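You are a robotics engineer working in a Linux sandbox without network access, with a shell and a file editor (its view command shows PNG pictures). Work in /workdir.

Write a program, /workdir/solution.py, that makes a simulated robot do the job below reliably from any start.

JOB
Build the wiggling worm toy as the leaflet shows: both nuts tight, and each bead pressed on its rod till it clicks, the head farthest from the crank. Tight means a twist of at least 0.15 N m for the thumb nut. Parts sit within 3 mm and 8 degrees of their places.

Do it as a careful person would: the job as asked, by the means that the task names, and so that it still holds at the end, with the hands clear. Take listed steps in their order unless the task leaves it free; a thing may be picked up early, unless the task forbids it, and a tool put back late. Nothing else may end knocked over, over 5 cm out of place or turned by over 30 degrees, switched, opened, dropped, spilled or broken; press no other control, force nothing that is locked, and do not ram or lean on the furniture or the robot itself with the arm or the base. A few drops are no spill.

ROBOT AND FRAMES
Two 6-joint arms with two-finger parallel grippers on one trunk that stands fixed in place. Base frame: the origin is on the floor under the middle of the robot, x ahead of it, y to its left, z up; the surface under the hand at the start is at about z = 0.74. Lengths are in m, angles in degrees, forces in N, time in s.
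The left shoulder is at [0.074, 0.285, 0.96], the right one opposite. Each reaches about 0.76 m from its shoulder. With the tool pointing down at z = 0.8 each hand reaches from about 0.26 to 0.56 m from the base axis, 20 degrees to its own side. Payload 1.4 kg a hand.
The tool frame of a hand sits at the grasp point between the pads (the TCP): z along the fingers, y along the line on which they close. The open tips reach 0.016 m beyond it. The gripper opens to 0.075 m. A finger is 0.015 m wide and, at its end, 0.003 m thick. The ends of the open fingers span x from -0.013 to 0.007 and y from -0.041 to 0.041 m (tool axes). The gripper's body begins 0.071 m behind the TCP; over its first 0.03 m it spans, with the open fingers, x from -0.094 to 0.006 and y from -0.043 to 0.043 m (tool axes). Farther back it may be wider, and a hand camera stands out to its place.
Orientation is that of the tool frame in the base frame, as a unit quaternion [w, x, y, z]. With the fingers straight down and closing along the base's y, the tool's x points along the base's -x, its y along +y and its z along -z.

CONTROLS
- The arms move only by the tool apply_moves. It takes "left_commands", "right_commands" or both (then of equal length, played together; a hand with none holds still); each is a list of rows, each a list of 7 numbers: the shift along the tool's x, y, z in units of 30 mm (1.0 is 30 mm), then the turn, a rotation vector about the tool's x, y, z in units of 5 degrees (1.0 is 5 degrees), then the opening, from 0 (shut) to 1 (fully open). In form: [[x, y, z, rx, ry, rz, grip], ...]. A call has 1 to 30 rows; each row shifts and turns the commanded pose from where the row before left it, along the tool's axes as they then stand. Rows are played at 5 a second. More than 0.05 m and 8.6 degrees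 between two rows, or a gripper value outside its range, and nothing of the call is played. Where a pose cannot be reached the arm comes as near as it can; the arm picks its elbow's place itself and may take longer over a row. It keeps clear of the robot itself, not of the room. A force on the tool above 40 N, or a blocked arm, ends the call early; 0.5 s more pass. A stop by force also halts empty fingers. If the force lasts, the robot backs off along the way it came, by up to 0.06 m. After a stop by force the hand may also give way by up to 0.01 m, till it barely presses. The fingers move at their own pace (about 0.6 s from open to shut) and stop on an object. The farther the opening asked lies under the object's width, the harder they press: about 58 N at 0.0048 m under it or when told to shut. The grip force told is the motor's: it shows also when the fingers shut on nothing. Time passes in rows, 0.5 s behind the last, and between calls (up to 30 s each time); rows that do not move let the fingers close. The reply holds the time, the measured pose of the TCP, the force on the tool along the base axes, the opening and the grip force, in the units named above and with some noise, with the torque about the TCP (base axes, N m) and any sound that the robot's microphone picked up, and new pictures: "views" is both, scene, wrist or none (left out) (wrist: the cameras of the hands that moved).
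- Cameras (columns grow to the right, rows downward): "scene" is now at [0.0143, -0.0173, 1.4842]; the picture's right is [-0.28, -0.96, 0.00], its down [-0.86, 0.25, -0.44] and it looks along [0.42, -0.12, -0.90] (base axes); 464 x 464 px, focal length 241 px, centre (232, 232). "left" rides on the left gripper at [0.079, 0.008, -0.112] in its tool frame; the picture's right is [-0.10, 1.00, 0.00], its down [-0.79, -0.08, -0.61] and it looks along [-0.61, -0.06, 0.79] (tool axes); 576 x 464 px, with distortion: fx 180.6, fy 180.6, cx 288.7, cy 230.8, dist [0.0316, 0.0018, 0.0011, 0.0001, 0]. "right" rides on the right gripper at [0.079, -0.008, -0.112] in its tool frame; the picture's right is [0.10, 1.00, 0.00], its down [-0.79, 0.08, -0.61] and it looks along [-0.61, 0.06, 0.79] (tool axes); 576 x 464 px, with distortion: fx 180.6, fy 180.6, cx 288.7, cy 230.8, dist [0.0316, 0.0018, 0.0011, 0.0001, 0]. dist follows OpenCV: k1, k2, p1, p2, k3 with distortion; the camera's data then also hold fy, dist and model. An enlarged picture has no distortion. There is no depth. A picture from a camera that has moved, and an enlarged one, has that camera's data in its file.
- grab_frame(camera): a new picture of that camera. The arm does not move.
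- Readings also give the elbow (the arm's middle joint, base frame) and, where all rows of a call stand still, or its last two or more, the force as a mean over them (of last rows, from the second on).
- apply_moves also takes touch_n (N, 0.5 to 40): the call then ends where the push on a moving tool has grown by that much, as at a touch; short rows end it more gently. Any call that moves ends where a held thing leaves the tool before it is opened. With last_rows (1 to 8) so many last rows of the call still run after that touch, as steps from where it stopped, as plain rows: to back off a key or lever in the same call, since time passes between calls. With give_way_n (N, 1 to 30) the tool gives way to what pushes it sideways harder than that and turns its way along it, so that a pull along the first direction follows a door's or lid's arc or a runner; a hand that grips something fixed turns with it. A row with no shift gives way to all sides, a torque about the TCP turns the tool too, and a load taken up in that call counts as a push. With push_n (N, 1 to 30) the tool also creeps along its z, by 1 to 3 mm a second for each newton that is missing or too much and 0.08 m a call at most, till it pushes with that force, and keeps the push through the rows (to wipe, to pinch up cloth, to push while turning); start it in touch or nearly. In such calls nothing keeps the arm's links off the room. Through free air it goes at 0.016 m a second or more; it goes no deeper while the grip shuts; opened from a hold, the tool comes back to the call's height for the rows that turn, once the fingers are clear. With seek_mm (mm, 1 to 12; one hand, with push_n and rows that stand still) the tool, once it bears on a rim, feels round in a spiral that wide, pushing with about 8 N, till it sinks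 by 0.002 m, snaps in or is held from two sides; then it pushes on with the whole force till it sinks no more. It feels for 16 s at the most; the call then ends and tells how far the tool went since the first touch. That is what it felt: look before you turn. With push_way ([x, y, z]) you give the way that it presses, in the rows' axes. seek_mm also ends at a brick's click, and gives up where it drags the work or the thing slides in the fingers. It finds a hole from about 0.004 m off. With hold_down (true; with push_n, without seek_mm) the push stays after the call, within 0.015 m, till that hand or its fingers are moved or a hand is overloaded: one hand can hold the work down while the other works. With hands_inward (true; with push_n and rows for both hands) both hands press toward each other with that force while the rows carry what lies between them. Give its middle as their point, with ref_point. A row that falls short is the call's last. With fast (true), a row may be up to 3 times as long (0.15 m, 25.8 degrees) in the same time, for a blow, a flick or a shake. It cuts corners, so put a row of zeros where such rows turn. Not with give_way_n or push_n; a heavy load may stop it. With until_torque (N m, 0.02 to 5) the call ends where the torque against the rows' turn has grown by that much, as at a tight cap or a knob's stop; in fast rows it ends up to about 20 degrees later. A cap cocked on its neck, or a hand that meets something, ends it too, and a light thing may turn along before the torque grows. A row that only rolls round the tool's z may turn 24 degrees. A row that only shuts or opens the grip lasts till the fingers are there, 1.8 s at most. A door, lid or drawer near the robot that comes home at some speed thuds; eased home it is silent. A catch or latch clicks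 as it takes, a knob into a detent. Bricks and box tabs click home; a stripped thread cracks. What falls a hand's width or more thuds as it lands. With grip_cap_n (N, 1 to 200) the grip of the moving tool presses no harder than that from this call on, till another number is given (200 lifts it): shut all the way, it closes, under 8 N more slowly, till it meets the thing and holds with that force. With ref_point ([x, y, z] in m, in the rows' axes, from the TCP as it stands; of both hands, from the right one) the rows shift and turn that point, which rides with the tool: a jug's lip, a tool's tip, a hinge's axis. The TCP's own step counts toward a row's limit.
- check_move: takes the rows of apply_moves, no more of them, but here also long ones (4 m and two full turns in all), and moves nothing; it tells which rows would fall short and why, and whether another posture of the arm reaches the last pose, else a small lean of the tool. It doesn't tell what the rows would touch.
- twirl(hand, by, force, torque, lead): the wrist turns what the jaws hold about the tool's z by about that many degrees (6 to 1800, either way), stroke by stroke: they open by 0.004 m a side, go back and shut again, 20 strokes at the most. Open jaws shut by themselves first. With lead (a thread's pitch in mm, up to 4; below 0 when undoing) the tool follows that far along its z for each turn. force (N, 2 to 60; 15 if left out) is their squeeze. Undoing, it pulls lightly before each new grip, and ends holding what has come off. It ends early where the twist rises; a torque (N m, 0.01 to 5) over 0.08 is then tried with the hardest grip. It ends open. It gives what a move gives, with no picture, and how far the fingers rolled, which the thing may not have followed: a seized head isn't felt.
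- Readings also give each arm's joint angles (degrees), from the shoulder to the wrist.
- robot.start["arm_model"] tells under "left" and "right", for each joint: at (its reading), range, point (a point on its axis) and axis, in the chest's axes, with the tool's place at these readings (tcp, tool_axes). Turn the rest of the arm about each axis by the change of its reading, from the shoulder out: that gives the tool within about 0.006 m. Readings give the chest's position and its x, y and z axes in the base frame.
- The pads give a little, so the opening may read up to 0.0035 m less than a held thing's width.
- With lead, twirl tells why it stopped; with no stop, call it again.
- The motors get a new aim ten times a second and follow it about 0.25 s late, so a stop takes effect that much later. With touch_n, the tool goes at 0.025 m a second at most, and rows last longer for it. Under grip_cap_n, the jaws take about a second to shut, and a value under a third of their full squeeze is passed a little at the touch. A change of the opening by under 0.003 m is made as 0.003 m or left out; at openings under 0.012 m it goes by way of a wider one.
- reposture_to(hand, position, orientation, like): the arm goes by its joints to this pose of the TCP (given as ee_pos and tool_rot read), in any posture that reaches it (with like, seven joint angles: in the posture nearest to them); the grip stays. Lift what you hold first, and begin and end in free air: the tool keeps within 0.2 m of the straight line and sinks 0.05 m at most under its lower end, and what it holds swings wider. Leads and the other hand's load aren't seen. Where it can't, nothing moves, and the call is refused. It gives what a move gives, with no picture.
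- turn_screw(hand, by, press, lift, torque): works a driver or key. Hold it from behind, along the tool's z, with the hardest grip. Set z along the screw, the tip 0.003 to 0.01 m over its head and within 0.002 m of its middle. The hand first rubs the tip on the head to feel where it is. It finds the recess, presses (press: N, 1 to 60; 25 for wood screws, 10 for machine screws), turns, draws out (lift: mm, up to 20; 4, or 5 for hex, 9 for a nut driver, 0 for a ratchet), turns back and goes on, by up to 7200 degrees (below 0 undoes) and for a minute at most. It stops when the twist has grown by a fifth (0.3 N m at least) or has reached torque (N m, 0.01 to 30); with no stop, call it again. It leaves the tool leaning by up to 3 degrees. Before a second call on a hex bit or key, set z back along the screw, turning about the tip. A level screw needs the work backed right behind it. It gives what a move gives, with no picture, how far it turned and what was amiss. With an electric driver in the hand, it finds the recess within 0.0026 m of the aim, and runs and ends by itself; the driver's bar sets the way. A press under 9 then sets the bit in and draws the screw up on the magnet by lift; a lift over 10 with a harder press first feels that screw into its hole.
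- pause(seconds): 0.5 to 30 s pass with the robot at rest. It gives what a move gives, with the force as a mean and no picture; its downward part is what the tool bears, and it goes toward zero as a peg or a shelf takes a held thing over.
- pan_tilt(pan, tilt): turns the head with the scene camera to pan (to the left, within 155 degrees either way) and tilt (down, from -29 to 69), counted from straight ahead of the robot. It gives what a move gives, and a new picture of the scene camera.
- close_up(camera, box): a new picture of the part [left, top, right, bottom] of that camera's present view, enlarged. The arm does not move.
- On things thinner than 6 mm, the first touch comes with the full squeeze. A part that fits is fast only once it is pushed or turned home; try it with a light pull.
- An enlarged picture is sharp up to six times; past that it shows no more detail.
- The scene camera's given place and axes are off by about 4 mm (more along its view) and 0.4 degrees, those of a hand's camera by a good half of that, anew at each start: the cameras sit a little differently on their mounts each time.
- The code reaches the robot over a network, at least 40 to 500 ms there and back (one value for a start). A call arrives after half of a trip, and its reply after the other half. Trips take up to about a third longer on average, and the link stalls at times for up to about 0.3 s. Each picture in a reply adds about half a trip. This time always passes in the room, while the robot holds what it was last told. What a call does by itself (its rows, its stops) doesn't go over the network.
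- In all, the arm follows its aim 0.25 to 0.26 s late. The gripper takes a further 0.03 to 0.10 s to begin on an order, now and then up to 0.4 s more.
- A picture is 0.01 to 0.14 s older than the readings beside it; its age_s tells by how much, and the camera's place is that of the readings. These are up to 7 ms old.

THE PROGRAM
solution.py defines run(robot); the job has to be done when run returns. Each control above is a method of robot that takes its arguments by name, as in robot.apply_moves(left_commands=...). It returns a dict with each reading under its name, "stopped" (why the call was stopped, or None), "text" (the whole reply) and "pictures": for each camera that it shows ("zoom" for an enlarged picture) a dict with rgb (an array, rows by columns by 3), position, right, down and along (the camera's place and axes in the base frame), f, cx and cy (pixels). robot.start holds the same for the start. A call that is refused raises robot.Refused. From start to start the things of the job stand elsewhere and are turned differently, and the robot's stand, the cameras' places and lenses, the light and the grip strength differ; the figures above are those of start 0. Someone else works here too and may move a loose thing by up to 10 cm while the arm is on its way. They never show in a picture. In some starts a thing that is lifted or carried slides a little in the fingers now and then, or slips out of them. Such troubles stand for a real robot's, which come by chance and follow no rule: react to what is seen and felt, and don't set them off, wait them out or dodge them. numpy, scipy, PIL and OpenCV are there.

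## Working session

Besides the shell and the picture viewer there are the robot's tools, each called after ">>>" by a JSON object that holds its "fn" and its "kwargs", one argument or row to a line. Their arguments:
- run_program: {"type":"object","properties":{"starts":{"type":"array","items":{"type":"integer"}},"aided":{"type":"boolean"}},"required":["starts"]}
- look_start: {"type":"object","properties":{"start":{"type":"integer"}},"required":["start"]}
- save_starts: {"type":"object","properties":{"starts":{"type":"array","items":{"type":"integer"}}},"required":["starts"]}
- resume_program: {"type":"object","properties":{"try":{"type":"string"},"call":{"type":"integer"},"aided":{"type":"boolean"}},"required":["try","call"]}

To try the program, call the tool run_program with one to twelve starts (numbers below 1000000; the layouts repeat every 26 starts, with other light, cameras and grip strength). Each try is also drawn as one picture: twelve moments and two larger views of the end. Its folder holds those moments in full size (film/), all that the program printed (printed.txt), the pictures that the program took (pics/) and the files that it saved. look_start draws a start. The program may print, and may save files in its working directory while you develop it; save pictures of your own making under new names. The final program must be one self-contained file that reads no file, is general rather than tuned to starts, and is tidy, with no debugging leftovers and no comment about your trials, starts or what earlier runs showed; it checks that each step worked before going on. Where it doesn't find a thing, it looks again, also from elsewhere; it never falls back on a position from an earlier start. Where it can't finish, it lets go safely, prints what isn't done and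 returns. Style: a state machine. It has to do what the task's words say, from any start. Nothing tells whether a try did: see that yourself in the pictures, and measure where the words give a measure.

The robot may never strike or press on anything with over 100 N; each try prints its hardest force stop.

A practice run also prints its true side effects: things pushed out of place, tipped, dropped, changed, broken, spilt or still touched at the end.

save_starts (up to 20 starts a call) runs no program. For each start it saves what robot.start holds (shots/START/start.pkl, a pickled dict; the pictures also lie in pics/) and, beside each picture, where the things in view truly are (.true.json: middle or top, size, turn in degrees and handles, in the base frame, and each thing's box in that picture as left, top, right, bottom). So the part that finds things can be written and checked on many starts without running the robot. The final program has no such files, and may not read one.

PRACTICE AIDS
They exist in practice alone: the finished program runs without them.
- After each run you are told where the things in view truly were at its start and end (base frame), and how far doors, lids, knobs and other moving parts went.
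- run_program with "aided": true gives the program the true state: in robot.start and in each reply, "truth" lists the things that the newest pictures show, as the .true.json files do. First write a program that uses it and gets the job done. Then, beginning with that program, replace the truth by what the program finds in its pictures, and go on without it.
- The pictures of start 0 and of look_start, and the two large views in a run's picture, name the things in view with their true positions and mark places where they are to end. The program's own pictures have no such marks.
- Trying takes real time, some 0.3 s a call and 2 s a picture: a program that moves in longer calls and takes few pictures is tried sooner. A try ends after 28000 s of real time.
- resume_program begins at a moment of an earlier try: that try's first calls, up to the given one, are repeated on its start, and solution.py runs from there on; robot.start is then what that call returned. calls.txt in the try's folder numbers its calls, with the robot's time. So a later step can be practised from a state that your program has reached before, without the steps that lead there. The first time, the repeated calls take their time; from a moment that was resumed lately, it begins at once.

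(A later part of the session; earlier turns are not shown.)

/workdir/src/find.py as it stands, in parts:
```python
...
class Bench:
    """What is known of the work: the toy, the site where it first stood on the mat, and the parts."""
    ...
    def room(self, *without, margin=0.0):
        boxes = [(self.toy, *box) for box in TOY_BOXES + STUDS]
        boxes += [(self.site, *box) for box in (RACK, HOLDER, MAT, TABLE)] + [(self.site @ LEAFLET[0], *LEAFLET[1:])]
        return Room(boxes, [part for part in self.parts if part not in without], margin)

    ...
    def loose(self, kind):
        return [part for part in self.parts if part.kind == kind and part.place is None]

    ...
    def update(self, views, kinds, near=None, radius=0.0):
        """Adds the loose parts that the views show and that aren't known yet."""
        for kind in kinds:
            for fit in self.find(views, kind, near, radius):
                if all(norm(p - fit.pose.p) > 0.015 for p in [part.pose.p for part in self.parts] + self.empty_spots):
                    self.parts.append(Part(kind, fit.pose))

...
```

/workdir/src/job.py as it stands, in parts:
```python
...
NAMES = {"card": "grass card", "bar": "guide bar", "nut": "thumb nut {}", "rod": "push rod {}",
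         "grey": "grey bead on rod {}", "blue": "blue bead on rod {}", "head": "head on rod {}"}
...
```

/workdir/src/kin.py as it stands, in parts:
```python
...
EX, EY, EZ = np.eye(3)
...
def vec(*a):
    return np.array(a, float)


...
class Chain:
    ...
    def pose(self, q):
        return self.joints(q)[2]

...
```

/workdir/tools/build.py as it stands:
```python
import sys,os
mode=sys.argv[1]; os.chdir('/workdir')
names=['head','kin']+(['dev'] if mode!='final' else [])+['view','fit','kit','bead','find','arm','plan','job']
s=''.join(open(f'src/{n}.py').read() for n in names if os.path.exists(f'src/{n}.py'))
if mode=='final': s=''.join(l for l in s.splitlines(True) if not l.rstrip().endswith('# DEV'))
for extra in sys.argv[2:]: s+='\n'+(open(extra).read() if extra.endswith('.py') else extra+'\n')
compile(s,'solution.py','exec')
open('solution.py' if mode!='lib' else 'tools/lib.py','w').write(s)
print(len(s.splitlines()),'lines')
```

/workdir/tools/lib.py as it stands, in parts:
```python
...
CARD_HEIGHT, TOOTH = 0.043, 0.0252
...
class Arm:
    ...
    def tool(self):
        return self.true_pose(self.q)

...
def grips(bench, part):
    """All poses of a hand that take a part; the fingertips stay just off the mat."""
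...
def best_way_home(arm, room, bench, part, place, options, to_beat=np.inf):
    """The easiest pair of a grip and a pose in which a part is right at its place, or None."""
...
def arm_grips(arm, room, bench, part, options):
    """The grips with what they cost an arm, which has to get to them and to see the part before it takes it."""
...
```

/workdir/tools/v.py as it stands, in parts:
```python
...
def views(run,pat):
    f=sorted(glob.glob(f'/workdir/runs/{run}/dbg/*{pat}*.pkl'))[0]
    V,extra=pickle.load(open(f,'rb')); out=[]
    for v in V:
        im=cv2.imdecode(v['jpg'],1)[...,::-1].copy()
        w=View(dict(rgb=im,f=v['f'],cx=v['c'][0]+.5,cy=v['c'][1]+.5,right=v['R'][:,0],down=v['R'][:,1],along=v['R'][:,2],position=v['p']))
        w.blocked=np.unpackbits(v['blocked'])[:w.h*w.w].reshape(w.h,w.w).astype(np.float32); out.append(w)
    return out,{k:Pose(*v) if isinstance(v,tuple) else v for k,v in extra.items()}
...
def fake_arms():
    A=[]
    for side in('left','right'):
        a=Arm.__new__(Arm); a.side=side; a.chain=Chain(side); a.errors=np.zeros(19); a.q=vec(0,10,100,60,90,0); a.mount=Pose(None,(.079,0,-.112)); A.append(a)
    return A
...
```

```bash
cd /workdir; python3 tools/build.py lib; cd tools; cat > t.py <<'E'
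from v import *
lib.log=lambda *a:0
A=fake_arms()
old=lib.holds
for run in ['029_start96','029_start87','029_start79','029_start95','028_start82','027_start65']:
    V,e=views(run,'survey'); b=Bench(e['toy']); b.update(V,NAMES)
    card=b.loose('card')[0]; print(run,card.pose.p)
    for k in range(-5,5):
        lib.holds=lambda part:(0.003,[(vec(0,k*TOOTH*(0.97 if abs(k)==5 else 1),0.026),s*EX,0) for s in (1,-1)])
        o=grips(b,card); room=b.room(card)
        lean=np.abs(np.degrees(np.arcsin(o.tools.R[:,2,1]))).round()
        out=[]
        for arm in A:
            t=arm_grips(arm,room,b,card,o)
            ok=np.isfinite(t.costs)
            if not ok.any(): continue
            s=f'{arm.side} take>={lean[ok].min():.0f}'
            for L in range(0,21,2):
                p=best_way_home(arm,room,b,card,0,t._replace(costs=np.where(lean==L,t.costs,np.inf)))
                if p: s+=f' home>={L} pitch {np.degrees(np.arcsin(-p.tool.R[2,0])):.0f} cost {p.cost:.1f}'; break
            out.append(s)
        if out: print('  k',k,out)
E
python3 t.py; sed -n '/^class Chain/,$p' ../src/kin.py
```

```text
2516 lines
029_start96 [ 0.66 -0.01  0.75]
  k -5 ['right take>=14']
  k -4 ['right take>=14 home>=16 pitch 27 cost 7.9']
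  k -3 ['right take>=16 home>=16 pitch 33 cost 8.3']
  k -2 ['right take>=16 home>=18 pitch 32 cost 8.8']
  k -1 ['right take>=16 home>=20 pitch 32 cost 10.1']
  k 0 ['left take>=20', 'right take>=18']
  k 1 ['left take>=18', 'right take>=20']
  k 3 ['left take>=18']
  k 4 ['left take>=20 home>=20 pitch 21 cost 10.2']
029_start87 [ 0.66 -0.06  0.75]
  k -5 ['right take>=16']
  k -4 ['right take>=16 home>=16 pitch 27 cost 7.5']
  k -3 ['right take>=16 home>=16 pitch 33 cost 7.8']
  k -2 ['right take>=16 home>=18 pitch 32 cost 8.7']
  k -1 ['right take>=16 home>=18 pitch 32 cost 9.0']
  k 0 ['right take>=18 home>=20 pitch -13 cost 12.8']
  k 1 ['right take>=18']
  k 2 ['right take>=20']
029_start79 [ 0.61 -0.11  0.75]
  k -5 ['right take>=6']
  k -4 ['right take>=6 home>=6 pitch 22 cost 3.9']
  k -3 ['right take>=6 home>=6 pitch 28 cost 4.1']
  k -2 ['right take>=4 home>=6 pitch 28 cost 4.3']
  k -1 ['right take>=4 home>=6 pitch 34 cost 4.4']
  k 0 ['left take>=18', 'right take>=4 home>=6 pitch -14 cost 6.9']
  k 1 ['left take>=14', 'right take>=2 home>=8 pitch 34 cost 4.5']
  k 2 ['right take>=2 home>=8 pitch 34 cost 4.9']
  k 3 ['left take>=14', 'right take>=4 home>=10 pitch 33 cost 4.9']
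  k 4 ['left take>=14 home>=20 pitch 21 cost 9.8', 'right take>=6 home>=12 pitch 33 cost 5.0']
029_start95 [ 0.61 -0.06  0.75]
  k -5 ['right take>=6']
  k -4 ['right take>=4 home>=6 pitch 28 cost 4.2']
  k -3 ['right take>=4 home>=6 pitch 34 cost 4.4']
  k -2 ['left take>=16', 'right take>=4 home>=6 pitch 34 cost 5.0']
  k -1 ['left take>=14', 'right take>=4 home>=8 pitch 34 cost 4.6']
  k 0 ['left take>=10', 'right take>=6 home>=10 pitch -14 cost 7.3']
  k 1 ['left take>=8 home>=16 pitch 33 cost 7.0', 'right take>=6 home>=10 pitch 33 cost 5.3']
  k 2 ['left take>=8 home>=16 pitch 27 cost 6.8', 'right take>=4 home>=12 pitch 33 cost 5.6']
  k 3 ['left take>=8 home>=16 pitch 21 cost 6.7', 'right take>=8 home>=14 pitch 33 cost 6.3']
  k 4 ['left take>=10 home>=12 pitch 27 cost 5.4', 'right take>=10 home>=18 pitch 32 cost 8.0']
028_start82 [0.61 0.03 0.75]
  k -5 ['left take>=16', 'right take>=4']
  k -4 ['left take>=14', 'right take>=2 home>=10 pitch 28 cost 4.6']
  k -3 ['left take>=10 home>=18 pitch 32 cost 8.6', 'right take>=4 home>=10 pitch 33 cost 4.8']
  k -2 ['left take>=6 home>=16 pitch 33 cost 7.0', 'right take>=8 home>=12 pitch 33 cost 5.2']
  k -1 ['left take>=4 home>=14 pitch 33 cost 5.5', 'right take>=4 home>=14 pitch 33 cost 5.6']
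  k 0 ['left take>=4 home>=12 pitch -14 cost 8.4', 'right take>=6']
  k 1 ['left take>=4 home>=10 pitch 33 cost 4.9', 'right take>=12 home>=20 pitch 32 cost 9.6']
  k 2 ['left take>=6 home>=8 pitch 34 cost 5.0', 'right take>=14']
  k 3 ['left take>=6 home>=8 pitch 28 cost 5.7', 'right take>=18']
  k 4 ['left take>=6 home>=8 pitch 28 cost 4.4']
027_start65 [0.61 0.08 0.75]
  k -5 ['left take>=10', 'right take>=6']
  k -4 ['left take>=8 home>=16 pitch 33 cost 6.6', 'right take>=4 home>=14 pitch 27 cost 5.5']
  k -3 ['left take>=8 home>=14 pitch 33 cost 5.5', 'right take>=6 home>=14 pitch 33 cost 5.8']
  k -2 ['left take>=4 home>=12 pitch 33 cost 5.2', 'right take>=10 home>=18 pitch 32 cost 8.3']
  k -1 ['left take>=4 home>=10 pitch 33 cost 5.0', 'right take>=14 home>=20 pitch 32 cost 10.0']
  k 0 ['left take>=4 home>=8 pitch -14 cost 8.4', 'right take>=18']
  k 1 ['left take>=4 home>=8 pitch 34 cost 4.6', 'right take>=18']
  k 2 ['left take>=6 home>=6 pitch 34 cost 5.5']
  k 3 ['left take>=6 home>=8 pitch 22 cost 4.4']
  k 4 ['left take>=6 home>=6 pitch 28 cost 5.0']
class Chain:
    """One arm's joints; angles are in degrees, without the robot's idle third reading."""
    UPPER, FORE, DROP, OUT, MOTOR = 0.264, vec(0.245, 0, 0.060), 0.074, 0.020, 0.068
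    TOOL = vec(0.044, 0, 0.1663)
    LOW = vec(-148, -20, 24, -88, 2, -118)
    HIGH = vec(173, 118, 175, 88, 178, 118)
    ZERO = vec(0, 0, 90, 90, 90, 0)

    def __init__(self, side):
        self.sign = -1.0 if side == "left" else 1.0
        self.base = vec(0.06, -0.3 * self.sign, 0.96)
        self.axes = [self.sign * EZ, EY, EY, EY, -self.sign * EX, -self.sign * EZ]
        self.links = [self.OUT * EX, self.UPPER * EZ, self.FORE, -self.DROP * EZ, 0 * EZ, DOWN @ self.TOOL]

    def joints(self, q):
        """Points and axes of the joints, and the tool's pose."""
        R, p, points, axes = np.eye(3), self.base + 0 * q[..., :3], [], []
        for axis, link, a in zip(self.axes, self.links, np.radians(q - self.ZERO).T):
            R = R @ rot(a[..., None] * axis)
            points.append(p)
            axes.append(R @ axis)
            p = p + R @ link
        return np.stack(points, -2), np.stack(axes, -2), Pose(R @ DOWN, p)

    def pose(self, q):
        return self.joints(q)[2]

    def jacobian(self, q):
        points, axes, tool = self.joints(q)
        return np.vstack([np.cross(axes, tool.p - points).T, axes.T])

    def solve(self, T):
        """Joint angles for a pose, and by how much (m) the arm is short of full stretch."""
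        x, y, z = (T.p - T.R @ self.TOOL - self.base).T
        a1 = np.arctan2(y, x)
        hand = (T.R @ DOWN).T
        ahead, left = (np.cos(a) * hand[:, 0] + np.sin(a) * hand[:, 1] for a in (a1, a1 + np.pi / 2))
        pitch = np.arctan2(ahead[2], hand[2, 2])
        a5, a6 = -np.arcsin(np.clip(left[2], -1, 1)), np.arctan2(left[0], left[1])
        r, z = np.hypot(x, y) - self.OUT + self.DROP * np.sin(pitch), z + self.DROP * np.cos(pitch)
        d, fore = np.hypot(r, z), norm(self.FORE)
        bend = np.arccos(np.clip((d * d - self.UPPER ** 2 - fore ** 2) / (2 * self.UPPER * fore), -1, 1))
        a2 = np.arctan2(r, z) - np.arctan2(fore * np.sin(bend), self.UPPER + fore * np.cos(bend))
        a3 = bend - np.arctan2(self.FORE[0], self.FORE[2])
        s = self.sign
        return np.degrees([s * a1, a2, a3, pitch - a2 - a3, -s * a5, -s * a6]).T + self.ZERO, self.UPPER + fore - d

    def forearm(self, q):
        """Balls (x, y, z, radius) that fill the lower half of the forearm and the motor that stands out of the wrist."""
        a1, a2, a3, a4 = np.radians(q - self.ZERO).T[:4]
        elbow = self.OUT + 1j * self.UPPER * np.exp(-1j * a2)
        fore = complex(*self.FORE[::2]) * np.exp(-1j * (a2 + a3))
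        motor = complex(self.MOTOR, -self.DROP) * np.exp(-1j * (a2 + a3 + a4))
        spots = elbow + np.array([0.6 * fore, 0.8 * fore, fore, fore + 0.5 * motor, fore + motor])
        balls = [spots.real * np.cos(a1), self.sign * spots.real * np.sin(a1), spots.imag, 0 * spots.imag]
        return np.transpose(balls) + np.r_[self.base, 0.042]
```

```bash
cd /workdir; sed -n 66,72p runs/029_start96/calls.txt | cut -c1-300; tools/l1 029_start96 54 135 "look|CARD" 2600; sed -n 300,405p src/arm.py; sed -n 618,663p src/job.py
```

```text
66 88.5 s close_up
67 88.6 s close_up
68 89.7 s apply_moves
69 90.7 s apply_moves
70 91.6 s apply_moves
71 93.2 s apply_moves
72 99.4 s apply_moves
54 gripped 6.3 [2.83 1.08 4.67] 29.6; 54 TROUBLE Hindered('the fingers missed the part'); 54 RECOVER ; 58 toy frame [-0.02 -0.02] -0.025 0.82 328; 58 CHOOSE [('card', 0)]; 58 APPROACH ; 58 plan right 11.517 at [100.21 -2.89 3.38] [16. 73. 38. 40. 63. -73.] pitch [32.13 18.] ; 62 seen card [0.44 0.82 -0.39] [0.12 -0.91 0.11] 0.238 107; 63 seen card [-0.64 2.3 -0.1] [2.4 -2.7 1.6] 0.667 86; 63 TAKE ; 66 seen card [2.27 3.38 0.28] [0.79 -1.07 -0.72] 0.256 54; 67 seen card [0.52 0.05 -0.12] [0.09 -0.65 0.19] 0.675 81; 71 TROUBLE Hindered("something is in the fingers' way"); 71 RECOVER ; 73 toy frame [-0.01 -0.] -0.002 0.825 330; 73 CHOOSE [('card', 0)]; 73 APPROACH ; 73 plan right 13.084 at [100.09 -0.53 3.15] [17. 77. 29. 52. 94. 105.] pitch [-1.88 -19.99] ; 77 seen card [0.46 0.55 -0.24] [-1.97 -1.81 -1.71] 0.72 154; 77 TAKE ; 80 seen card [-0.11 -0.19 -0.1] [-0.08 0.38 -0.01] 0.809 93; 83 TROUBLE Hindered("something is in the fingers' way"); 83 RECOVER ; 85 toy frame [0.01 -0.] 0.006 0.82 328; 85 CHOOSE [('card', 0)]; 85 APPROACH ; 85 plan right 13.499 at [100.44 -0.18 2.81] [18. 76. 30. 46. 69.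 -72.] pitch [26.52 18.] ; 89 seen card [0.23 -0.66 0.46] [-0.15 -0.57 -0.14] 0.568 233; 89 TAKE ; 93 seen card [-0.23 -2.44 0.17] [-0.44 0.32 -0.08] 0.478 87; 95 TROUBLE Hindered("something is in the fingers' way"); 95 RECOVER ; 97 toy frame [0. 0.01] -0.001 0.823 329; 97 CHOOSE [('card', 0)]; 97 APPROACH ; 97 plan right 15.34 at [100.43 -3.29 3.43] [16. 72. 39. 40. 63. -73.] pitch [32.13 18.] ; 101 seen card [0.16 0.62 0.4] [0.3 -0.4 0.02] 0.455 204; 101 TAKE ; 104 seen card [-0.02 -1.01 -0.27] [-0.15 0.1 -0.01] 0.376 86; 105 seen card [-3.42 1.93 -0.25] [-0.39 3.68 -0.4] 0.827 105; 119 gripped 2.9 [0.77 1. -0.75] 18.9; 123 in hand [-2.21 0.13 -0.12] [-0.12 1.8 -0.46] -0.008 0.627 52 0.849; 123 INSERT ; 126 toy frame [0.27 -0.] 0.151 0.752 370; 127 in hand [0.78 -0.22 -1.37] [-0.44 1.24 0.27] 0.005 0.709 183 0.77; 129 hover [-1.04 0.3 25.5] [-0.16 0.31 25.91]; 130 miss [-0.12 0.73 21.43] [-0.09 0.73 19.79] entry 21.7; 132 miss [-0.08 0.19 21.09] [0.45 0.2 18.34] entry 21.7; 133 miss [-0.04 0.67 20.58] [-0.1 0.68 17.74] entry 21.7; 135 miss [-0.21 -0.35 20.49] [-0.17 -0.33 17.28] entry 21.7; 
        first, last, lower = self.q, self.angles(T), min(self.tool.p[2], T.p[2])
        parts, slants = (0.33, 0.67, 1), ((0, 0), (0.25, 0), (0, 0.25), (0.25, 0.25))
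        for margin, height, (up, down) in itertools.product((0.009, 0.003), lower + np.arange(0, 0.3, 0.025), slants):
            yield margin, ([first] + [self.raised(first + up * t * (last - first), height, t) for t in parts]
                           + [self.raised(last + down * t * (first - last), height, t) for t in parts[::-1]] + [last])
        for k, draw in enumerate(np.random.default_rng(0).uniform(0, 1, (300, 9))):
            middle = self.raised(first + draw[:6] * (last - first) + 30 * draw[6] * vec(0, 1, -1, 0, 0, 0), lower + 0.3 * draw[7])
            above = [self.raised(q, self.true_pose(q).p[2] + 0.06 * draw[8]) for q in (first, last)]
            yield 0.009 - 2e-5 * k, [first, above[0], middle, above[1], last]

    def route(self, room, T):
        """Joint angles along a clear way to a pose, or None."""
        ends = stacked([self.tool, T])
        at_ends = self.gaps(room, ends) - 0.0015
        for margin, stops in self.ways_to(T):
            dense = np.vstack([np.linspace(a, b, 2 + int(norm(b - a) / 10)) for a, b in zip(stops, stops[1:])])
            poses = list(self.chain.pose(dense))
            rows = np.cumsum([0] + [max(vec(*a.gap(b)) / (0.024, 5.2)) + 1e-6 for a, b in zip(poses, poses[1:])])

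            def along(parts):
                return np.array([np.interp(parts * rows[-1], rows, column) for column in dense.T]).T

            way = self.true_pose(along(np.linspace(0, 1, int(5 * rows[-1]) + 3)))
            far = np.linalg.norm(way.p[:, None] - ends.p, axis=2)
            need = np.min(at_ends + 0.1 * far + np.clip(-at_ends, 0, 0.5 * far), 1, initial=margin)
            if np.all(self.gaps(room, way) > need):
                return along(eased(int(rows[-1]) + 3))
        return None

    def rise_clear(self, room):
        """Draws the hand straight up out of anything that it or its load is close to."""
        rises = stacked(backed(self.tool, height) for height in np.arange(0, 0.08, 0.004))
        gaps = np.where(np.isfinite(self.strain(rises)), self.gaps(room, rises), -1)
        k = np.argmax(gaps > 0.002)
        if k and gaps[:k].min() > gaps[0] - 0.01:
            log("   RISE", k * 4, gaps[0] * 1e3)  # DEV
            self.move(backed(rises[k], 0.004), 0.04)

    def travel(self, room, T, opening=None):
        """Goes to a pose by a clear way. The fingers close to a given opening before that, or open to it after."""
        self.rise_clear(room)
        if opening and opening < self.opening:
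            self.grip(opening)
        way = self.route(room, T)
        if way is None:  # DEV
            log("   NO ROUTE", self.side, self.tool.p, T.p, self.gaps(room, stacked([self.tool, T])) * 1e3)  # DEV
        if way is None or not self.follow(way, wait=2) or self.tool.gap(T)[0] > 0.015:
            raise Hindered(f"the {self.side} arm can't get where it has to")
        if opening and opening > self.opening:
            self.grip(opening)

    def grip(self, width, force=200):
        self.opening = width
        self.send([self.aim] * 2, grip_cap_n=force)


class Head:
    """The scene camera. Its pose is corrected by the mat's grid."""

    def __init__(self, robot, arms):
        self.robot, self.arms, self.camera, self.pose = robot, arms, Camera(robot, "scene"), None

    def turn(self, pan, tilt):
        self.pose = View(self.robot.pan_tilt(pan=float(pan), tilt=float(tilt))["pictures"]["scene"]).told

    def zoom(self, point, size):
        way = self.pose.inv() @ point
        return self.place(self.camera.view(way, self.camera.first.h * way[2] / size))

    def locate(self, views, mat):
        """Fits the camera to the mat's grid, sharing the mismatch between the two. Gives the mat's pose, or None."""
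        found = fit_grid(views, mat, self.pose, 0.01, 0.5)
        if found is None:
            return None
        shift, along = self.pose.p - found[0].p, found[0].R[:, 2]
        shift = (shift - 0.8 * along * shift[2] / along[2]) * (1, 1, 0)
        self.pose = found[0].shifted(shift)
        for view in views:
            self.place(view)
        return mat.shifted(shift)

    def follow_mat(self, view):
        """All places are reckoned from the mat: where a view shows that it has slid, the robot counts as moved."""
        mat = self.arms[0].mat
        found = fit_grid([view], mat, self.pose, 0.008, 1.0)
        if found is None:
            return
        (pose, info), ways = found, np.c_[np.eye(6, 2), np.r_[np.cross(EZ, self.pose.p - mat.p), EZ]]
        seen = np.r_[pose.p - self.pose.p, rotvec(pose.R @ self.pose.R.T)]
        x, y, yaw = np.linalg.solve(ways.T @ info @ ways, ways.T @ info @ seen)
        if 0.0007 < np.hypot(x, y) + 0.15 * abs(yaw) < 0.025:
            log("   MAT", x * 1e3, y * 1e3, np.degrees(yaw), vec(*fit_grid.last))  # DEV
            shift = Pose().turned(rot(yaw * EZ), mat.p).shifted(vec(x, y, 0))
            view.pose = self.pose = shift @ self.pose
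            for arm in self.arms:
                arm.shift_base(shift)

    def place(self, view):
        """Gives a view the camera's pose and marks what the arms hide in it."""
        view.pose = self.pose
        view.blocked[:] = 0
        balls = np.vstack([arm.bulk() for arm in self.arms])
        balls = balls[(self.pose.inv() @ balls[:, :3])[:, 2] > 0.1]
        for (u, v), r in zip(view.project(balls[:, :3]), view.scale(balls[:, :3]) * (balls[:, 3] + 0.003)):
            cv2.circle(view.blocked, (int(u), int(v)), int(r), 1.0, -1)
        return view
        return State.INSPECT

    def recover(self):
        """After a slip or a hindrance: frees the hand and takes up the work again."""
        arm = self.arm
        if not self.bench or not all(hand.is_calibrated for hand in self.arms):
            return State.SURVEY if self.try_again("survey", 2) else State.GIVE_UP
        if self.plan and self.part:
            self.part.bad_grips.append(self.plan.tool.R)
        if arm.has_lost_load:
            log("   slipped at", self.bench.toy.inv() @ arm.load.p * 1e3)  # DEV
            arm.held.pose = arm.load
            self.bench.parts.remove(arm.held)
            arm.held = None
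            dbg("slipped", [arm.look(), self.toy_view()], toy=self.bench.toy, pose=self.part.pose)  # DEV
        if arm.held and self.plan.is_home and self.try_again(("go on", self.part), 1):
            return State.INSERT
        if arm.held:
            spot = arm.held.kind in ROUND_KINDS and nearest_rest(arm, self.bench, self.plan.goal.R)
            self.plan = self.plan._replace(goal=spot or self.plan.tool @ self.plan.in_hand, is_home=False)
            return State.SET_DOWN if self.try_again("set down", 4) else State.GIVE_UP
        if not self.try_again("troubles", MOST_TROUBLES):
            return State.GIVE_UP
        if arm.opening == 0:
            self.let_go()
        self.park(*self.arms)
        self.bench.track_toy([self.toy_view()])
        return State.CHOOSE

    def give_up(self):
        """Tells what isn't done, lowers a held part on to what is under it and draws the hands back."""
        print("Not done:", ", ".join(NAMES[kind].format(place + 1) for kind, place in self.todo) or "the last check")
        arm = self.arm
        if arm.held and not arm.has_lost_load:
            way = stacked(arm.tool.shifted(-drop * EZ) for drop in np.arange(0, 0.4, 0.002))
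            arm.move(way[np.argmax(arm.gaps(self.room(), way) < 0.001)], 0.04, free=False)
            self.let_go()
        arm.held = None
        self.park(*self.arms)
        return State.DONE


def run(robot):
    if dev_run(robot):  # DEV
        return  # DEV
    Job(robot).run()
```

```bash
cd /workdir; tools/l1 029_start95 52 119 "look|CARD|toy" 2600; tools/l1 029_start79 52 104 "look|CARD|toy" 2000; sed -n 1,183p src/job.py
```

```text
52 gripped 3.2 [0.17 0.05 -2.57] 11.1; 56 in hand [-0.01 -0.56 0.08] [0.04 -1.49 0.34] 0.006 0.167 17 0.726; 56 INSERT ; 56 RISE 12 -7.749; 59 MAT 4.915 1.674 0.357 [1231. 1. 0.14 613. 618.]; 61 in hand [0.13 -0.1 0.17] [1.83 2.36 -1.34] -0.023 0.831 245 0.834; 66 hover [-0.42 0.68 24.23] [-0.83 0.68 24.03]; 67 miss [0.59 -0.14 21.43] [-0.16 -0.15 20.5] entry 21.7; 69 miss [0.41 -0.91 21.67] [0.77 -0.9 20.56] entry 21.7; 70 miss [-1.34 0.77 19.74] [-0.38 0.78 18.99] entry 21.7; 72 miss [0.12 0.41 15.69] [0.43 0.41 14.7] entry 21.7; 73 miss [-1.03 -0.21 7.6] [-0.98 -0.2 6.81] entry 21.7; 74 miss [-0.65 -0.08 7.74] [-1.02 -0.08 6.74] entry 21.7; 75 miss [-0.99 0.3 8.19] [-0.79 0.31 6.46] entry 21.7; 77 miss [0.95 0.01 9.44] [0.02 0.02 7.06] entry 21.7; 78 miss [-0.13 -0.25 8.73] [0.22 -0.24 6.87] entry 21.7; 78 miss [-0.13 -0.25 8.73] [0.22 -0.24 6.87] entry 21.7; 82 in hand [-0.2 0.04 0.16] [-0.09 -4.14 0.04] 0.001 0.745 216 0.745; 87 hover [-1.7 0.37 24.69] [-1.55 0.37 25.09]; 88 miss [-0.07 -0.45 18.05] [-0.61 -0.45 17.5] entry 21.7; 89 miss [-0.39 -0.99 9.67] [-0.53 -0.99 10.18] entry 21.7; 90 miss [-0.41 -0.29 6.95] [-0.43 -0.29 7.37] entry 21.7; 91 miss [0.27 -1.25 7.05] [-0.28 -1.25 7.15] entry 21.7; 93 miss [0.95 -0.44 8.44] [0.28 -0.44 7.37] entry 21.7; 94 miss [0.17 -0.41 8.13] [-0.04 -0.4 7.22] entry 21.7; 96 miss [0.92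 -0.35 8.37] [0.34 -0.35 7.37] entry 21.7; 97 miss [0.67 -0.35 8.56] [-0.28 -0.35 7.33] entry 21.7; 99 miss [0.63 -0.22 8.6] [0.64 -0.21 7.23] entry 21.7; 100 miss [0.16 -0.45 8.02] [0.51 -0.44 6.9] entry 21.7; 100 miss [0.16 -0.45 8.02] [0.51 -0.44 6.9] entry 21.7; 104 in hand [-0.78 -0.24 -1.2] [-0.06 -2.14 0.07] 0.001 0.404 116 0.759; 109 hover [-2.32 -0.27 23.35] [-3.22 -0.27 24.22]; 110 miss [-1.32 -0.56 17.16] [-1.03 -0.56 17.73] entry 21.7; 111 miss [-0.25 -0.94 6.06] [0.29 -0.93 6.96] entry 21.7; 112 miss [-0.52 -0.26 -1.31] [0.02 -0.26 -0.41] entry 21.7; 112 miss [-0.52 -0.26 -1.31] [0.02 -0.26 -0.41] entry 21.7; 115 in hand [0.02 -0.13 0.07] [0.39 -0.1 -0.14] -0.002 0.725 174 0.724; 115 miss [0.67 0.31 -0.45] [0.59 0.31 -0.1] entry 21.7; 115 RELEASE ; 119 seen card [1.38 0.31 -0.25] [0.08 -0.74 0.18] 0.757 218; 119 placed card 0 [0.07 0.35 -0.25] 0.745; 119 CHOOSE [('card', 0)]; 119 CHOOSE [('bar', 0)]; 119 APPROACH ; 119 plan right 1.602 at [-147.06 -0.54 9.06] [36. 34. 112. 21. 74. -53.] pitch [22. 0.67] ; 
52 gripped 3.5 [-1.98 1.65 -1.83] 20.2; 56 in hand [0.29 -0.2 -0.23] [-2.69 1.53 0.65] 0.011 0.733 63 0.86; 56 INSERT ; 56 RISE 12 -6.874; 58 TROUBLE Hindered("the right arm can't get where it has to"); 58 RECOVER ; 58 INSERT ; 60 MAT 14.466 2.655 0.212 [1142. 1. 0.14 553. 589.]; 62 in hand [-2.02 -0.21 0.85] [1.82 -4.69 -0.17] -0.003 0.421 133 0.787; 67 hover [-1.32 -0.33 25.05] [-0.89 -0.32 24.63]; 68 miss [-0.18 0.78 19.65] [0.39 0.78 20.21] entry 21.7; 70 miss [0.26 0.6 18.77] [-0.4 0.6 19.38] entry 21.7; 71 miss [0.53 -0.25 17.12] [-0.43 -0.25 17.79] entry 21.7; 72 miss [0.95 -0.98 11.42] [-0.25 -0.98 12.18] entry 21.7; 73 miss [0.67 -1.03 8.52] [-0.47 -1.03 9.63] entry 21.7; 74 miss [0.67 -0.93 8.52] [-0.47 -0.93 9.63] entry 21.7; 75 miss [0.38 -0.52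 8.56] [-0.21 -0.52 9.64] entry 21.7; 77 miss [0.78 -1. 8.72] [-0. -0.99 10.21] entry 21.7; 78 miss [0.99 -0.96 8.71] [0. -0.96 9.76] entry 21.7; 80 miss [0.94 -1.06 8.45] [0.07 -1.06 10.32] entry 21.7; 81 miss [0.76 -1.06 8.19] [0.41 -1.05 9.97] entry 21.7; 81 miss [0.76 -1.06 8.19] [0.41 -1.05 9.97] entry 21.7; 85 in hand [-0.54 -0.02 -0.26] [0. -4.96 -0.15] -0.003 0.758 226 0.842; 88 hover [-0.92 -0.44 24.52] [-0.74 -0.44 24.92]; 89 miss [-0.13 0.86 20.18] [-0.02 0.86 19.89] entry 21.7; 91 miss [-0.36 0.53 19.35] [0.25 0.53 19.12] entry 21.7; 92 miss [-0. 0.34 18.72] [0.34 0.34 18.36] entry 21.7; 93 miss [-0.57 -0.07 9.87] [-0.09 -0.07 10.23] entry 21.7; 94 miss [0.17 0.28 1.65] [0.02 0.28 2.35] entry 21.7; 95 miss [0.81 -0.42 1.24] [-0.01 -0.42 1.94] entry 21.7; 97 miss [0.28 0.33 -0.75] [0.62 0.33 0.24] entry 21.7; 97 miss [0.28 0.33 -0.75] [0.62 0.33 0.24] entry 21.7; 100 in hand [0.03 -0.08 0.29] [0.4 -0.23 0.02] 0.0 0.863 170 0.698; 100 miss [0.69 0.37 -0.67] [0.55 0.37 -0.62] entry 21.7; 100 RELEASE ; 104 seen card [0.51 0.41 -0.73] [-0.01 0.07 -0.06] 0.78 195; 104 placed card 0 [0.59 0.46 -0.73] 0.075; 104 CHOOSE [('card', 0)]; 104 CHOOSE [('bar', 0)]; 104 APPROACH ; 104 plan right 1.61 at [-149.35 55.28 9.3] [36. 33. 114. 20. 72. -52.] pitch [22. 0.73] ; 


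# ---------------------------------------------------------------- the job
NAMES = {"card": "grass card", "bar": "guide bar", "nut": "thumb nut {}", "rod": "push rod {}",
         "grey": "grey bead on rod {}", "blue": "blue bead on rod {}", "head": "head on rod {}"}
# The points of a part that have to meet their holes, slots or pins.
KEYS = {"card": [mm(0, 118, 0), mm(0, -118, 0)], "bar": [vec(0, y, -BAR_HALF[2]) for y in STUD_Y],
        "nut": [-NUT_HALF * EZ], "rod": [-ROD_HALF * EZ], **{kind: [-BEAD_FLAT * EZ] for kind in BEADS}}
ZOOM = {"card": 0.12, "bar": 0.12, "nut": 0.06, "rod": 0.12, **{kind: 0.06 for kind in BEADS}}
PROUD = {"card": 0.0, "bar": 0.0, "nut": 0.006, "rod": 0.0, **{kind: 0.001 for kind in BEADS}}  # before it is fastened
SOCKETS = {"card": HOLDER[1][2] - CARD_START[2], "rod": RACK[1][2]}  # how deep they stand in the holder and the rack
OFFSETS = 0.001 * np.array([0 * EX, 0 * EX, -EX, 0 * EX, EX, EY, -EY])
NOOKS = np.array([mm(x, y, 0) for x in (-140, 75) for y in (-440, -260, -80, 100, 290)] + [mm(200, -330, 0)])
MOST_TRIES, MOST_TROUBLES = 24, 30

State = enum.Enum("State", "SURVEY CALIBRATE CHOOSE SEARCH EXAMINE APPROACH TAKE INSERT SET_DOWN RELEASE "
                           "SCREW TIGHTEN PRESS INSPECT ALIGN FACE RECOVER GIVE_UP DONE")


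class Fitting:
    """The way of a held part down into a seat. seat() gives its pose there and how far above that it first touches."""

    def __init__(self, arm, seat, goal):
        self.arm, self.seat, self.kind, self.tilts = arm, seat, arm.held.kind, [3, -6, 9, -12, 6]
        home, self.entry = seat()
        self.spin = Pose(home.R.T @ goal.R)
        self.keys = self.spin.inv() @ np.array(KEYS[self.kind])

    def goal(self):
        return self.seat()[0] @ self.spin

    def above(self, height, shift=0 * EZ, yaw=0.0):
        """Pose of the hand that holds the part so high above its first touch."""
        return self.goal().turned(turn(EZ, yaw)).shifted((self.entry + height) * EZ + shift) @ self.arm.in_hand.inv()

    def misses(self):
        return self.arm.load @ self.keys - self.goal() @ self.keys

    def depth(self):
        return max(self.entry - self.misses()[:, 2].max() - 0.001, 0)

    def is_in(self, within):
        log("   miss", *self.misses() * 1e3, "entry", self.entry * 1e3)  # DEV
        return self.misses()[:, 2].max() < PROUD[self.kind] + within

    def feel_in(self, offset):
        """Sets the part down lightly, rubs it toward its hole whenever it doesn't sink, and follows it down."""
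        arm, points = self.arm, self.arm.in_hand @ self.keys
        lead, yaw = offset + 0.0005 * unit((arm.chain.base - arm.tool.p) * (1, 1, 0)), 0.0
        arm.settle(self.above(0.003, lead), 0.002, points, 1)
        arm.look()
        arm.settle(self.above(0.003, lead), 0.0009, points, 3)
        log("   hover", *self.misses() * 1e3)  # DEV
        arm.move(self.above(-0.004, lead), 0.015, free=False)
        rubs, reached = 2 if self.kind in BEADS else 6, 0.0
        while not self.is_in(0.0012):
            misses, depth = self.misses(), self.depth()
            height = max(-0.004 - min(4 * depth, depth + 0.014), PROUD[self.kind] - self.entry - 0.003)
            if depth > reached + 0.001:
                lead, offset, yaw, reached = 0 * EZ, 0 * EZ, 0.0, depth
                arm.move(self.above(height), 0.025, free=False)
                continue
            if rubs == 0:
                break
            lead = np.clip(lead - 0.8 * (misses.mean(0) - offset), -0.004, 0.004) * (1, 1, 0)
            if len(misses) > 1:
                yaw = np.clip(yaw - 0.8 * heading(arm.load @ self.goal().inv()), -1.5, 1.5)
            ways = [lead + 0.002 * R[:, 0] for R in ROUND[::4]] + [lead]
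            arm.follow([arm.angles(self.above(height, way, yaw)) for way in ways], free=False)
            rubs -= 1
            if rubs % 2:
                arm.look()
        return self.is_in(0.005)

    def lay(self):
        """Sets the part down on level ground. Tells whether it has got there."""
        self.arm.settle(self.above(0.004), 0.0015, tries=2)
        self.arm.look()
        self.arm.move(self.above(-0.002), 0.015, free=False)
        log("   down", *self.misses() * 1e3)  # DEV
        return self.misses()[:, 2].mean() < 0.005

    def withdraw(self):
        """Draws the part straight up. A rod that was wedged is held aslant, and is tried at another slant next."""
        arm, depth = self.arm, self.depth()
        arm.move(arm.tool.shifted((depth + STAND_OFF[self.kind]) * EZ), 0.04)
        if self.kind == "rod" and 0.002 < depth < 0.018 and self.tilts:
            arm.in_hand = arm.in_hand.turned(turn(EY, self.tilts.pop(0)), arm.in_hand @ self.keys[0])


class Job:
    """The state machine. Each state has a method of its name, which gives the next state."""

    def __init__(self, robot):
        self.arms = [Arm(robot, side) for side in ("left", "right")]
        self.head, self.bench = Head(robot, self.arms), None
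        self.todo, self.tries, self.flaws = list(STEPS), collections.Counter(), []
        self.arm, self.part, self.plan, self.stroke = self.arms[0], None, None, None
        self.troubles = (Slipped, Hindered, robot.Refused, np.linalg.LinAlgError)

    def run(self, state=State.SURVEY):
        while state is not State.DONE:
            state = dev_hook(self, state)  # DEV
            try:
                state = getattr(self, state.name.lower())()
            except self.troubles as trouble:
                print(f"{state.name.lower()}: {trouble}")
                log("TROUBLE", repr(trouble))  # DEV
                state = State.DONE if state is State.GIVE_UP else State.RECOVER

    # ---- helpers
    def room(self, *without, margin=0.0):
        return self.bench.room(self.arm.held, *without, margin=margin) if self.bench else Room()

    def try_again(self, what, most):
        self.tries[what] += 1
        return self.tries[what] <= most

    def step_done(self):
        self.todo.pop(0)
        return State.CHOOSE

    def park(self, *arms):
        for arm in arms:
            if arm.tool.gap(arm.rest)[0] > 0.03:
                arm.travel(self.room(), arm.rest)

    def use(self, arm):
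        self.park(*(other for other in self.arms if other is not arm))
        self.arm = arm

    def view_from(self, point, tools, costs):
        """Brings an open hand to the best of some poses to see a point from. Tells whether it can get to one."""
        costs = costs + 8 * self.bench.hidden_share(point, tools @ self.arm.mount.p)
        for _ in range(3):
            arm, tool = best_pose(self.arms, self.room(margin=0.007), tools, costs, 0.056, 0.02)
            if arm is None:
                break
            self.use(arm)
            if arm.route(self.room(), tool) is not None:
                arm.travel(self.room(), tool, 0.056)
                return True
            costs = np.where(np.linalg.norm(tools.R - tool.R, axis=(1, 2)) < 0.6, np.inf, costs)
        return False

    def view_place(self, kind, place):
        point = self.bench.home(kind, place)[0].p * (1, 1, 0) + (MAT_Z + 0.14) * EZ
        return self.view_from(point, *all_round(point + mm(-30, 0, 40), 25))

    def toy_view(self):
        view = self.head.zoom(self.bench.toy @ mm(0, 0, 70), 0.35)
        self.head.follow_mat(view)
        return view

    def watch_toy(self):
        """Views from the working hand and from the head, by which the hand and the toy are followed."""
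        views = [self.toy_view(), self.arm.look()][::-1]
        if self.arm.held:
            self.arm.held.pose = self.arm.load
        if not self.bench.track_toy(views):
            raise Hindered("the toy isn't seen where it was")
        return views

    def measure_load(self, views):
        """Measures how the held part sits in the fingers."""
        arm, part = self.arm, self.arm.held
        long = part.kind in ("card", "bar")
        views = views + [arm.zoom(arm.tool @ PAD if long else arm.load.p, ZOOM[part.kind])]
        part.pose = arm.load
        tilt = (1, 3, 1) if long else (1, 1, 0) if part.kind == "rod" else (1, 3, 4)
        in_pads = dict(axes=arm.tool.R, pivot=arm.tool @ PAD if long else None)
        fit = self.bench.fit(views, part.kind, arm.load, FINE, mm(1.5, 0.7, 1), tilt, **in_pads)
        guesses = [arm.load]
        if fit.share < 0.7:
            guesses += self.bench.seek(views, part.kind, arm.load, mm(12, 1, 12), (0, 15, 0), **in_pads)
        slid = max((self.bench.fit(views, part.kind, guess, reaches, mm(6, 1, 6), (1, 8, 2), **in_pads)
                    for guess, reaches in zip(guesses, (WIDE, FINE, FINE))), key=lambda f: f.share)
        log("   in hand", fit.x[:3] * 1e3, np.degrees(fit.x[3:6]) if len(fit.x) > 4 else "", fit.x[-1], fit.share, fit.count, slid.share)  # DEV
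        fit = slid if slid.share > max(fit.share + 0.08, 0.5) and slid.count > fit.count + 7 else fit
        dbg("hand_" + part.kind, views, fit, pose=fit.pose, tool=arm.tool, toy=self.bench.toy)  # DEV
        if fit.share > 0.35:
            part.pose, arm.in_hand = fit.pose, arm.tool.inv() @ fit.pose
```

```bash
cd /workdir; grep -n "settle(" src/*.py | cut -c1-140; tools/l1 029_start11 0 40 "look|toy" 900; echo; tools/l1 029_start11 380 480 "look|TW|toy" 2000; sed -n 227,354p src/job.py; sed -n 150,201p src/plan.py
```

```text
src/arm.py:271:    def settle(self, T, within=0.0009, points=(PAD,), tries=4):
src/job.py:50:        arm.settle(self.above(0.003, lead), 0.002, points, 1)
src/job.py:52:        arm.settle(self.above(0.003, lead), 0.0009, points, 3)
src/job.py:77:        self.arm.settle(self.above(0.004), 0.0015, tries=2)
src/job.py:384:        arm.settle(backed(plan.tool, 0.02), 0.002, tries=2)
src/job.py:390:        if not arm.settle(plan.tool, 0.001, tries=3):
src/job.py:499:            arm.settle(stroke.pose(self.nut_grip(), stroke.high))
src/job.py:532:        arm.settle(tool.shifted(0.003 * EZ), 0.001, [CRADLE], 3)
src/job.py:613:            arm.settle(stroke.pose(head.pose.p, start), 0.0012, tries=3)
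0 SURVEY ; 10 find card [0.88]; 10 find rod [0.71 0.72 0.9 0.81 0.69 0.94 0.79 0.8]; 10 site [412.34 -64.55 749.] -0.006 0.823 ['nut']; 10 CALIBRATE ; 16 fingers left [-2.78 4.34 -0.34] 0.683; 27 fingers right [-3.57 0.72 1.44] 0.716; 31 SEARCH ; 

396 seen nut [-0.25 -0.39 -0.12] [0. 0. -0.96] 0.864 190; 396 placed nut 0 [-0.71 0.83 0.32] 0.0; 396 CHOOSE [('nut', 1)]; 396 SEARCH ; 409 missing []; 409 CHOOSE [('nut', 1)]; 409 SEARCH ; 423 missing []; 423 CHOOSE [('nut', 1)]; 423 SEARCH ; 435 missing []; 435 CHOOSE [('nut', 1)]; 435 SEARCH ; 447 missing []; 447 CHOOSE [('nut', 1)]; 447 SEARCH ; 459 missing []; 459 CHOOSE [('nut', 1)]; 459 SEARCH ; 471 missing []; 471 CHOOSE [('nut', 1)]; 471 SEARCH ; 471 GIVE_UP ; 472 END [('nut', 1), ('rod', 7), ('rod', 6), ('rod', 5), ('rod', 4), ('rod', 3), ('rod', 2), ('rod', 1), ('rod', 0), ('grey', 1), ('grey', 3), ('grey', 5), ('grey', 7), ('blue', 2), ('blue', 4), ('blue', 6), ('head', 0)] cpu 45.794; 
    # ---- finding the work
    def survey(self):
        """Finds the toy's frame, the mat's grid and the parts from the head."""
        head = self.head
        self.park(*self.arms)
        for pan, tilt in ((0, 57), (-15, 62), (15, 62), (0, 45), (-35, 50), (35, 50)):
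            head.turn(pan, tilt)
            along = head.pose.R[:, 2]
            whole = head.zoom(head.pose.p + along * (MAT_Z - head.pose.p[2]) / along[2], 0.9)
            toy = rough_toy(whole)
            if toy is None:
                continue
            views = [head.zoom(toy @ vec(x, y, 0), 0.36) for x in (-0.11, 0.1) for y in (-0.3, -0.06, 0.18)]
            mat = head.locate(views, find_mat(views, toy.p))
            toy = mat and rough_toy(head.place(whole))
            fit = toy and Bench(toy).fit(views, "frame", toy, np.r_[mm(10, 8), ROUGH], mm(10, 10, 0), (0, 0, 3))
            if fit and fit.share > 0.3:
                break
        else:
            raise Hindered("the toy's frame is nowhere to be seen")
        self.bench = Bench(fit.pose)
        for arm in self.arms:
            arm.mat = mat
        self.bench.update(views, NAMES)
        for part in self.bench.parts:
            part.maybe_tipped &= bool(self.bench.floor_under(part.pose.p, 0.003) < MAT_Z)
        log("site", fit.pose.p * 1e3, heading(fit.pose), fit.share, self.bench.missing())  # DEV
        dbg("survey", views, toy=fit.pose, pts=[p.pose.p for p in self.bench.parts])  # DEV
        return State.CALIBRATE

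    def calibrate(self):
        """Lets each hand see the mat from a few poses, to learn how its readings are off."""
        for arm in self.arms:
            sign = arm.chain.sign
            for y, z, yaw, pitch in ((-170, 200, 0, 15), (-100, 150, 60, 25), (-30, 140, 20, 35),
                                     (-60, 190, 40, 10), (-120, 170, 25, 25)):
                if not arm.is_calibrated:
                    self.use(arm)
                    arm.travel(self.room(), self.bench.site @ Pose(tool_axes(sign * yaw, pitch), mm(-75, sign * y, z)))
                    arm.look()
                    if arm.fingers_seen < 0.6:
                        arm.find_fingers()
            if not arm.is_calibrated:
                raise Hindered(f"the {arm.side} hand doesn't see the mat or its fingers")
        return State.SEARCH if self.bench.missing() else State.CHOOSE

    def choose(self):
        """Picks the next step, the part for it and the grip."""
        if not self.todo:
            return State.INSPECT
        arms, bench, (kind, place) = self.arms, self.bench, self.todo[0]
        if not self.try_again((kind, place), MOST_TRIES):
            return State.GIVE_UP
        if self.part and self.part not in bench.parts and self.part.kind in bench.missing():
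            return State.SEARCH
        self.part, loose = bench.fitted(kind, place), bench.loose(kind)
        if self.part:
            return State.SCREW if kind == "nut" else State.PRESS if kind in BEADS else self.step_done()
        plans = {part: best_plan(arms, bench, part, place) for part in loose if bench.is_ready(part)}
        if kind in ROUND_KINDS and not any(plans.values()):
            plans = {part: best_rest(arms, bench, part, place) for part in loose if not part.maybe_tipped}
        if any(plans.values()):
            self.part, self.plan = min((pair for pair in plans.items() if pair[1]), key=lambda pair: pair[1].cost)
            return State.APPROACH
        self.part = next((part for part in loose if part.maybe_tipped), None)
        return State.EXAMINE if self.part else State.SEARCH

    def search(self):
        """Looks for missing parts: at the next step's place, from the head, then with the hands, first where
        one was last seen. If none is missing but none can be taken, it looks for the loose ones anew."""
        bench, (kind, place) = self.bench, self.todo[0]
        if not self.try_again(("search", kind, place), 6):
            return State.GIVE_UP
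        near, self.part = self.part.pose.p if self.part else bench.site @ NOOKS[1], None
        if not bench.missing():
            bench.parts = [part for part in bench.parts if part.place is not None or part.kind not in ROUND_KINDS + (kind,)]
        elif kind in bench.missing() and self.tries["insert", kind, place] and not bench.fitted(kind, place):
            if self.view_place(kind, place) and self.arrived(kind, place):
                return State.CHOOSE
        self.park(*self.arms)
        bench.track_toy([self.toy_view()])
        views = [self.head.zoom(bench.site @ vec(x, y, 0), 0.34) for x in (-0.11, 0.12) for y in (-0.42, -0.2, 0.02, 0.24)]
        bench.update(views, bench.missing())
        dbg("search", views, toy=bench.toy, pts=[p.pose.p for p in bench.parts])  # DEV
        spots = [vec(*near[:2], MAT_Z), *bench.site @ NOOKS]
        while spots and bench.missing():
            near = spots.pop(int(np.argmin([norm(spot - near) for spot in spots])))
            if self.view_from(near, *all_round(near + 0.16 * EZ, 10)):
                view = self.arm.look()
                bench.update([view], bench.missing())
                dbg("sweep", view, toy=bench.toy, pts=[p.pose.p for p in bench.parts])  # DEV
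        if bench.missing():
            bench.empty_spots.clear()
        log("   missing", bench.missing())  # DEV
        return State.CHOOSE

    def examine(self):
        """Looks at a bead from several sides till its hole shows, or its low middle tells that it stands on its flat."""
        bench, bead = self.bench, self.part
        tools, costs = all_round(bead.pose.p + 0.01 * EZ, 36, mm(-22, 0, 44))
        eyes = tools @ self.arm.mount.p - bead.pose.p
        eyes /= np.linalg.norm(eyes, axis=1, keepdims=True)
        expected = [-bead.pose.R[:, 2]] * 200 if bead.pose.R[2, 2] < 0.7 else []
        unseen, pose, close, height = np.vstack([spread_ways(300)[40:]] + expected), None, [], BEAD_FLAT
        for _ in range(4):
            news = np.sum(eyes @ unseen.T > 0.35, 1)
            if not self.view_from(bead.pose.p, tools, np.where(news > 5, 0.3 * costs - 5 * news / (news.max() + 1), np.inf)):
                break
            views = [self.arm.look(), self.arm.zoom(bead.pose.p, ZOOM[bead.kind])]
            fit = bench.fit(views[1:], bead.kind, bead.pose, WIDE, 0.004)
            if fit.share < 0.42 and not self.still_lies(views):
                return State.CHOOSE
            dbg("examine", views[1], fit, pose=fit.pose, toy=bench.toy)  # DEV
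            pose, unseen = pose_by_hole(views[1], fit.pose.p), unseen[~shown(views[1], bead.pose.p, unseen, 0.35)]
            if views[0].located:
                close.append(views[1])
            if len(close) > 1:
                middle = bench.fit(close, bead.kind, bead.pose, WIDE, 0.004).pose.p
                height = middle[2] - bench.floor_under(middle)
            if pose or height < BEAD_FLAT:
                break
        if pose is None:
            pose = Pose(swing(-EZ, unseen.sum(0)) if height > BEAD_FLAT + 0.0003 else None)
        bead.pose, bead.maybe_tipped = Pose(pose.R, bead.pose.p), False
        log("   tilt", angle(bead.pose.R[:, 2], EZ), "unseen", len(unseen), "height", height * 1e3, truth_near(bead.pose.p))  # DEV
        return State.CHOOSE

    # ---- fitting a part


def presses(point):
    """Poses of a hand whose fingertips' ends lie level on a bead at a point, like two rails, and their costs."""
    yaws, pitches, leans = combinations(range(0, 360, 15), (-3, 0, 3, 6), range(-32, 33, 4))
    return Pose(tool_axes(yaws, pitches, leans), point) @ Pose(None, -CRADLE), (pitches / 4) ** 2 + (leans / 18) ** 2


def free_spots(bench, part):
    """Free spots of the mat for a round part's middle."""
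    spots = bench.site @ stacked(Pose(None, mm(x, y, 0)) for x in range(-155, 86, 60) for y in range(-290, 161, 50))
    berth = np.vstack([np.c_[ring(0.012 * EZ, EZ, r, 12)[:, :3], [0.01] * 12] for r in (0.012, 0.032)])
    free = bench.room(part).clearance(moved_balls(spots, berth)) > 0.001
    return spots.p[free] + (NUT_HALF if part.kind == "nut" else BEAD_FLAT) * EZ


def nearest_rest(arm, bench, R):
    """The easiest pose in which to lay a held round part on a free spot, tilted as R is; or None."""
    goals = stacked(Pose(spin @ R, point) for point in free_spots(bench, arm.held) for spin in ROUND)
    tool = best_pose([arm], bench.room(arm.held), goals @ arm.in_hand.inv(), 0.0, arm.width + 0.012, LIFT)[1]
    return tool and tool @ arm.in_hand


def best_rest(arms, bench, part, place):
    """The easiest way to move a round part to a spot from where it is handy for its place, or None.
    A bead that can't be stood up in one go is left on its side, where the hand has room to tip it further."""
    room, options, best = bench.room(part), grips(bench, part), None
    points, tipped = free_spots(bench, part), angle(part.pose.R[:, 2], EZ)
    plans = [best_plan(arms, bench, Part(part.kind, Pose(None, point)), place, part) for point in points]
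    points, onward = np.repeat(points, len(ROUND), 0), np.repeat([plan.cost if plan else 10 for plan in plans], len(ROUND))
    stable = vec(*(tilt for tilt in BEAD_RESTS if tilt <= max(tipped - 20, 0)))

    def at_spots(pitch):
        R = np.resize(ROUND, (len(points), 3, 3)) @ tool_axes(0, pitch)
        return Pose(R, np.maximum(points, (-9, -9, MAT_Z + 0.011))) @ Pose(None, -PAD)

    for arm in arms:
        taking, costs, width = arm_grips(arm, room, bench, part, options).costs, onward, options.width + 0.012
        if tipped > 100:
            costs = np.minimum(sum(arm.effort(room, at_spots(pitch), width, LIFT) for pitch in (-26, 44)), 10)
        for pitch in range(-32, 57, 4):
            cost, n = easiest(arm, room, at_spots(pitch), costs, width, LIFT)
            if n is None:
                continue
            R = at_spots(pitch).R[n] @ options.in_hand.R
            tilts = np.degrees(np.arccos(np.clip(R[:, 2, 2:], -1, 1)))
            totals = cost + taking + np.min(((tilts - stable) / 7) ** 2 + stable / 8, 1)
            i = np.argmin(totals)
            if totals[i] < (best.cost if best else np.inf):
                goal = Pose(R[i], points[n] + 0.001 * (tilts[i] > 5) * EZ)
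                best = Plan(arm, options.tools[i], options.in_hand[i], options.width, goal, False, totals[i])
    return best
```

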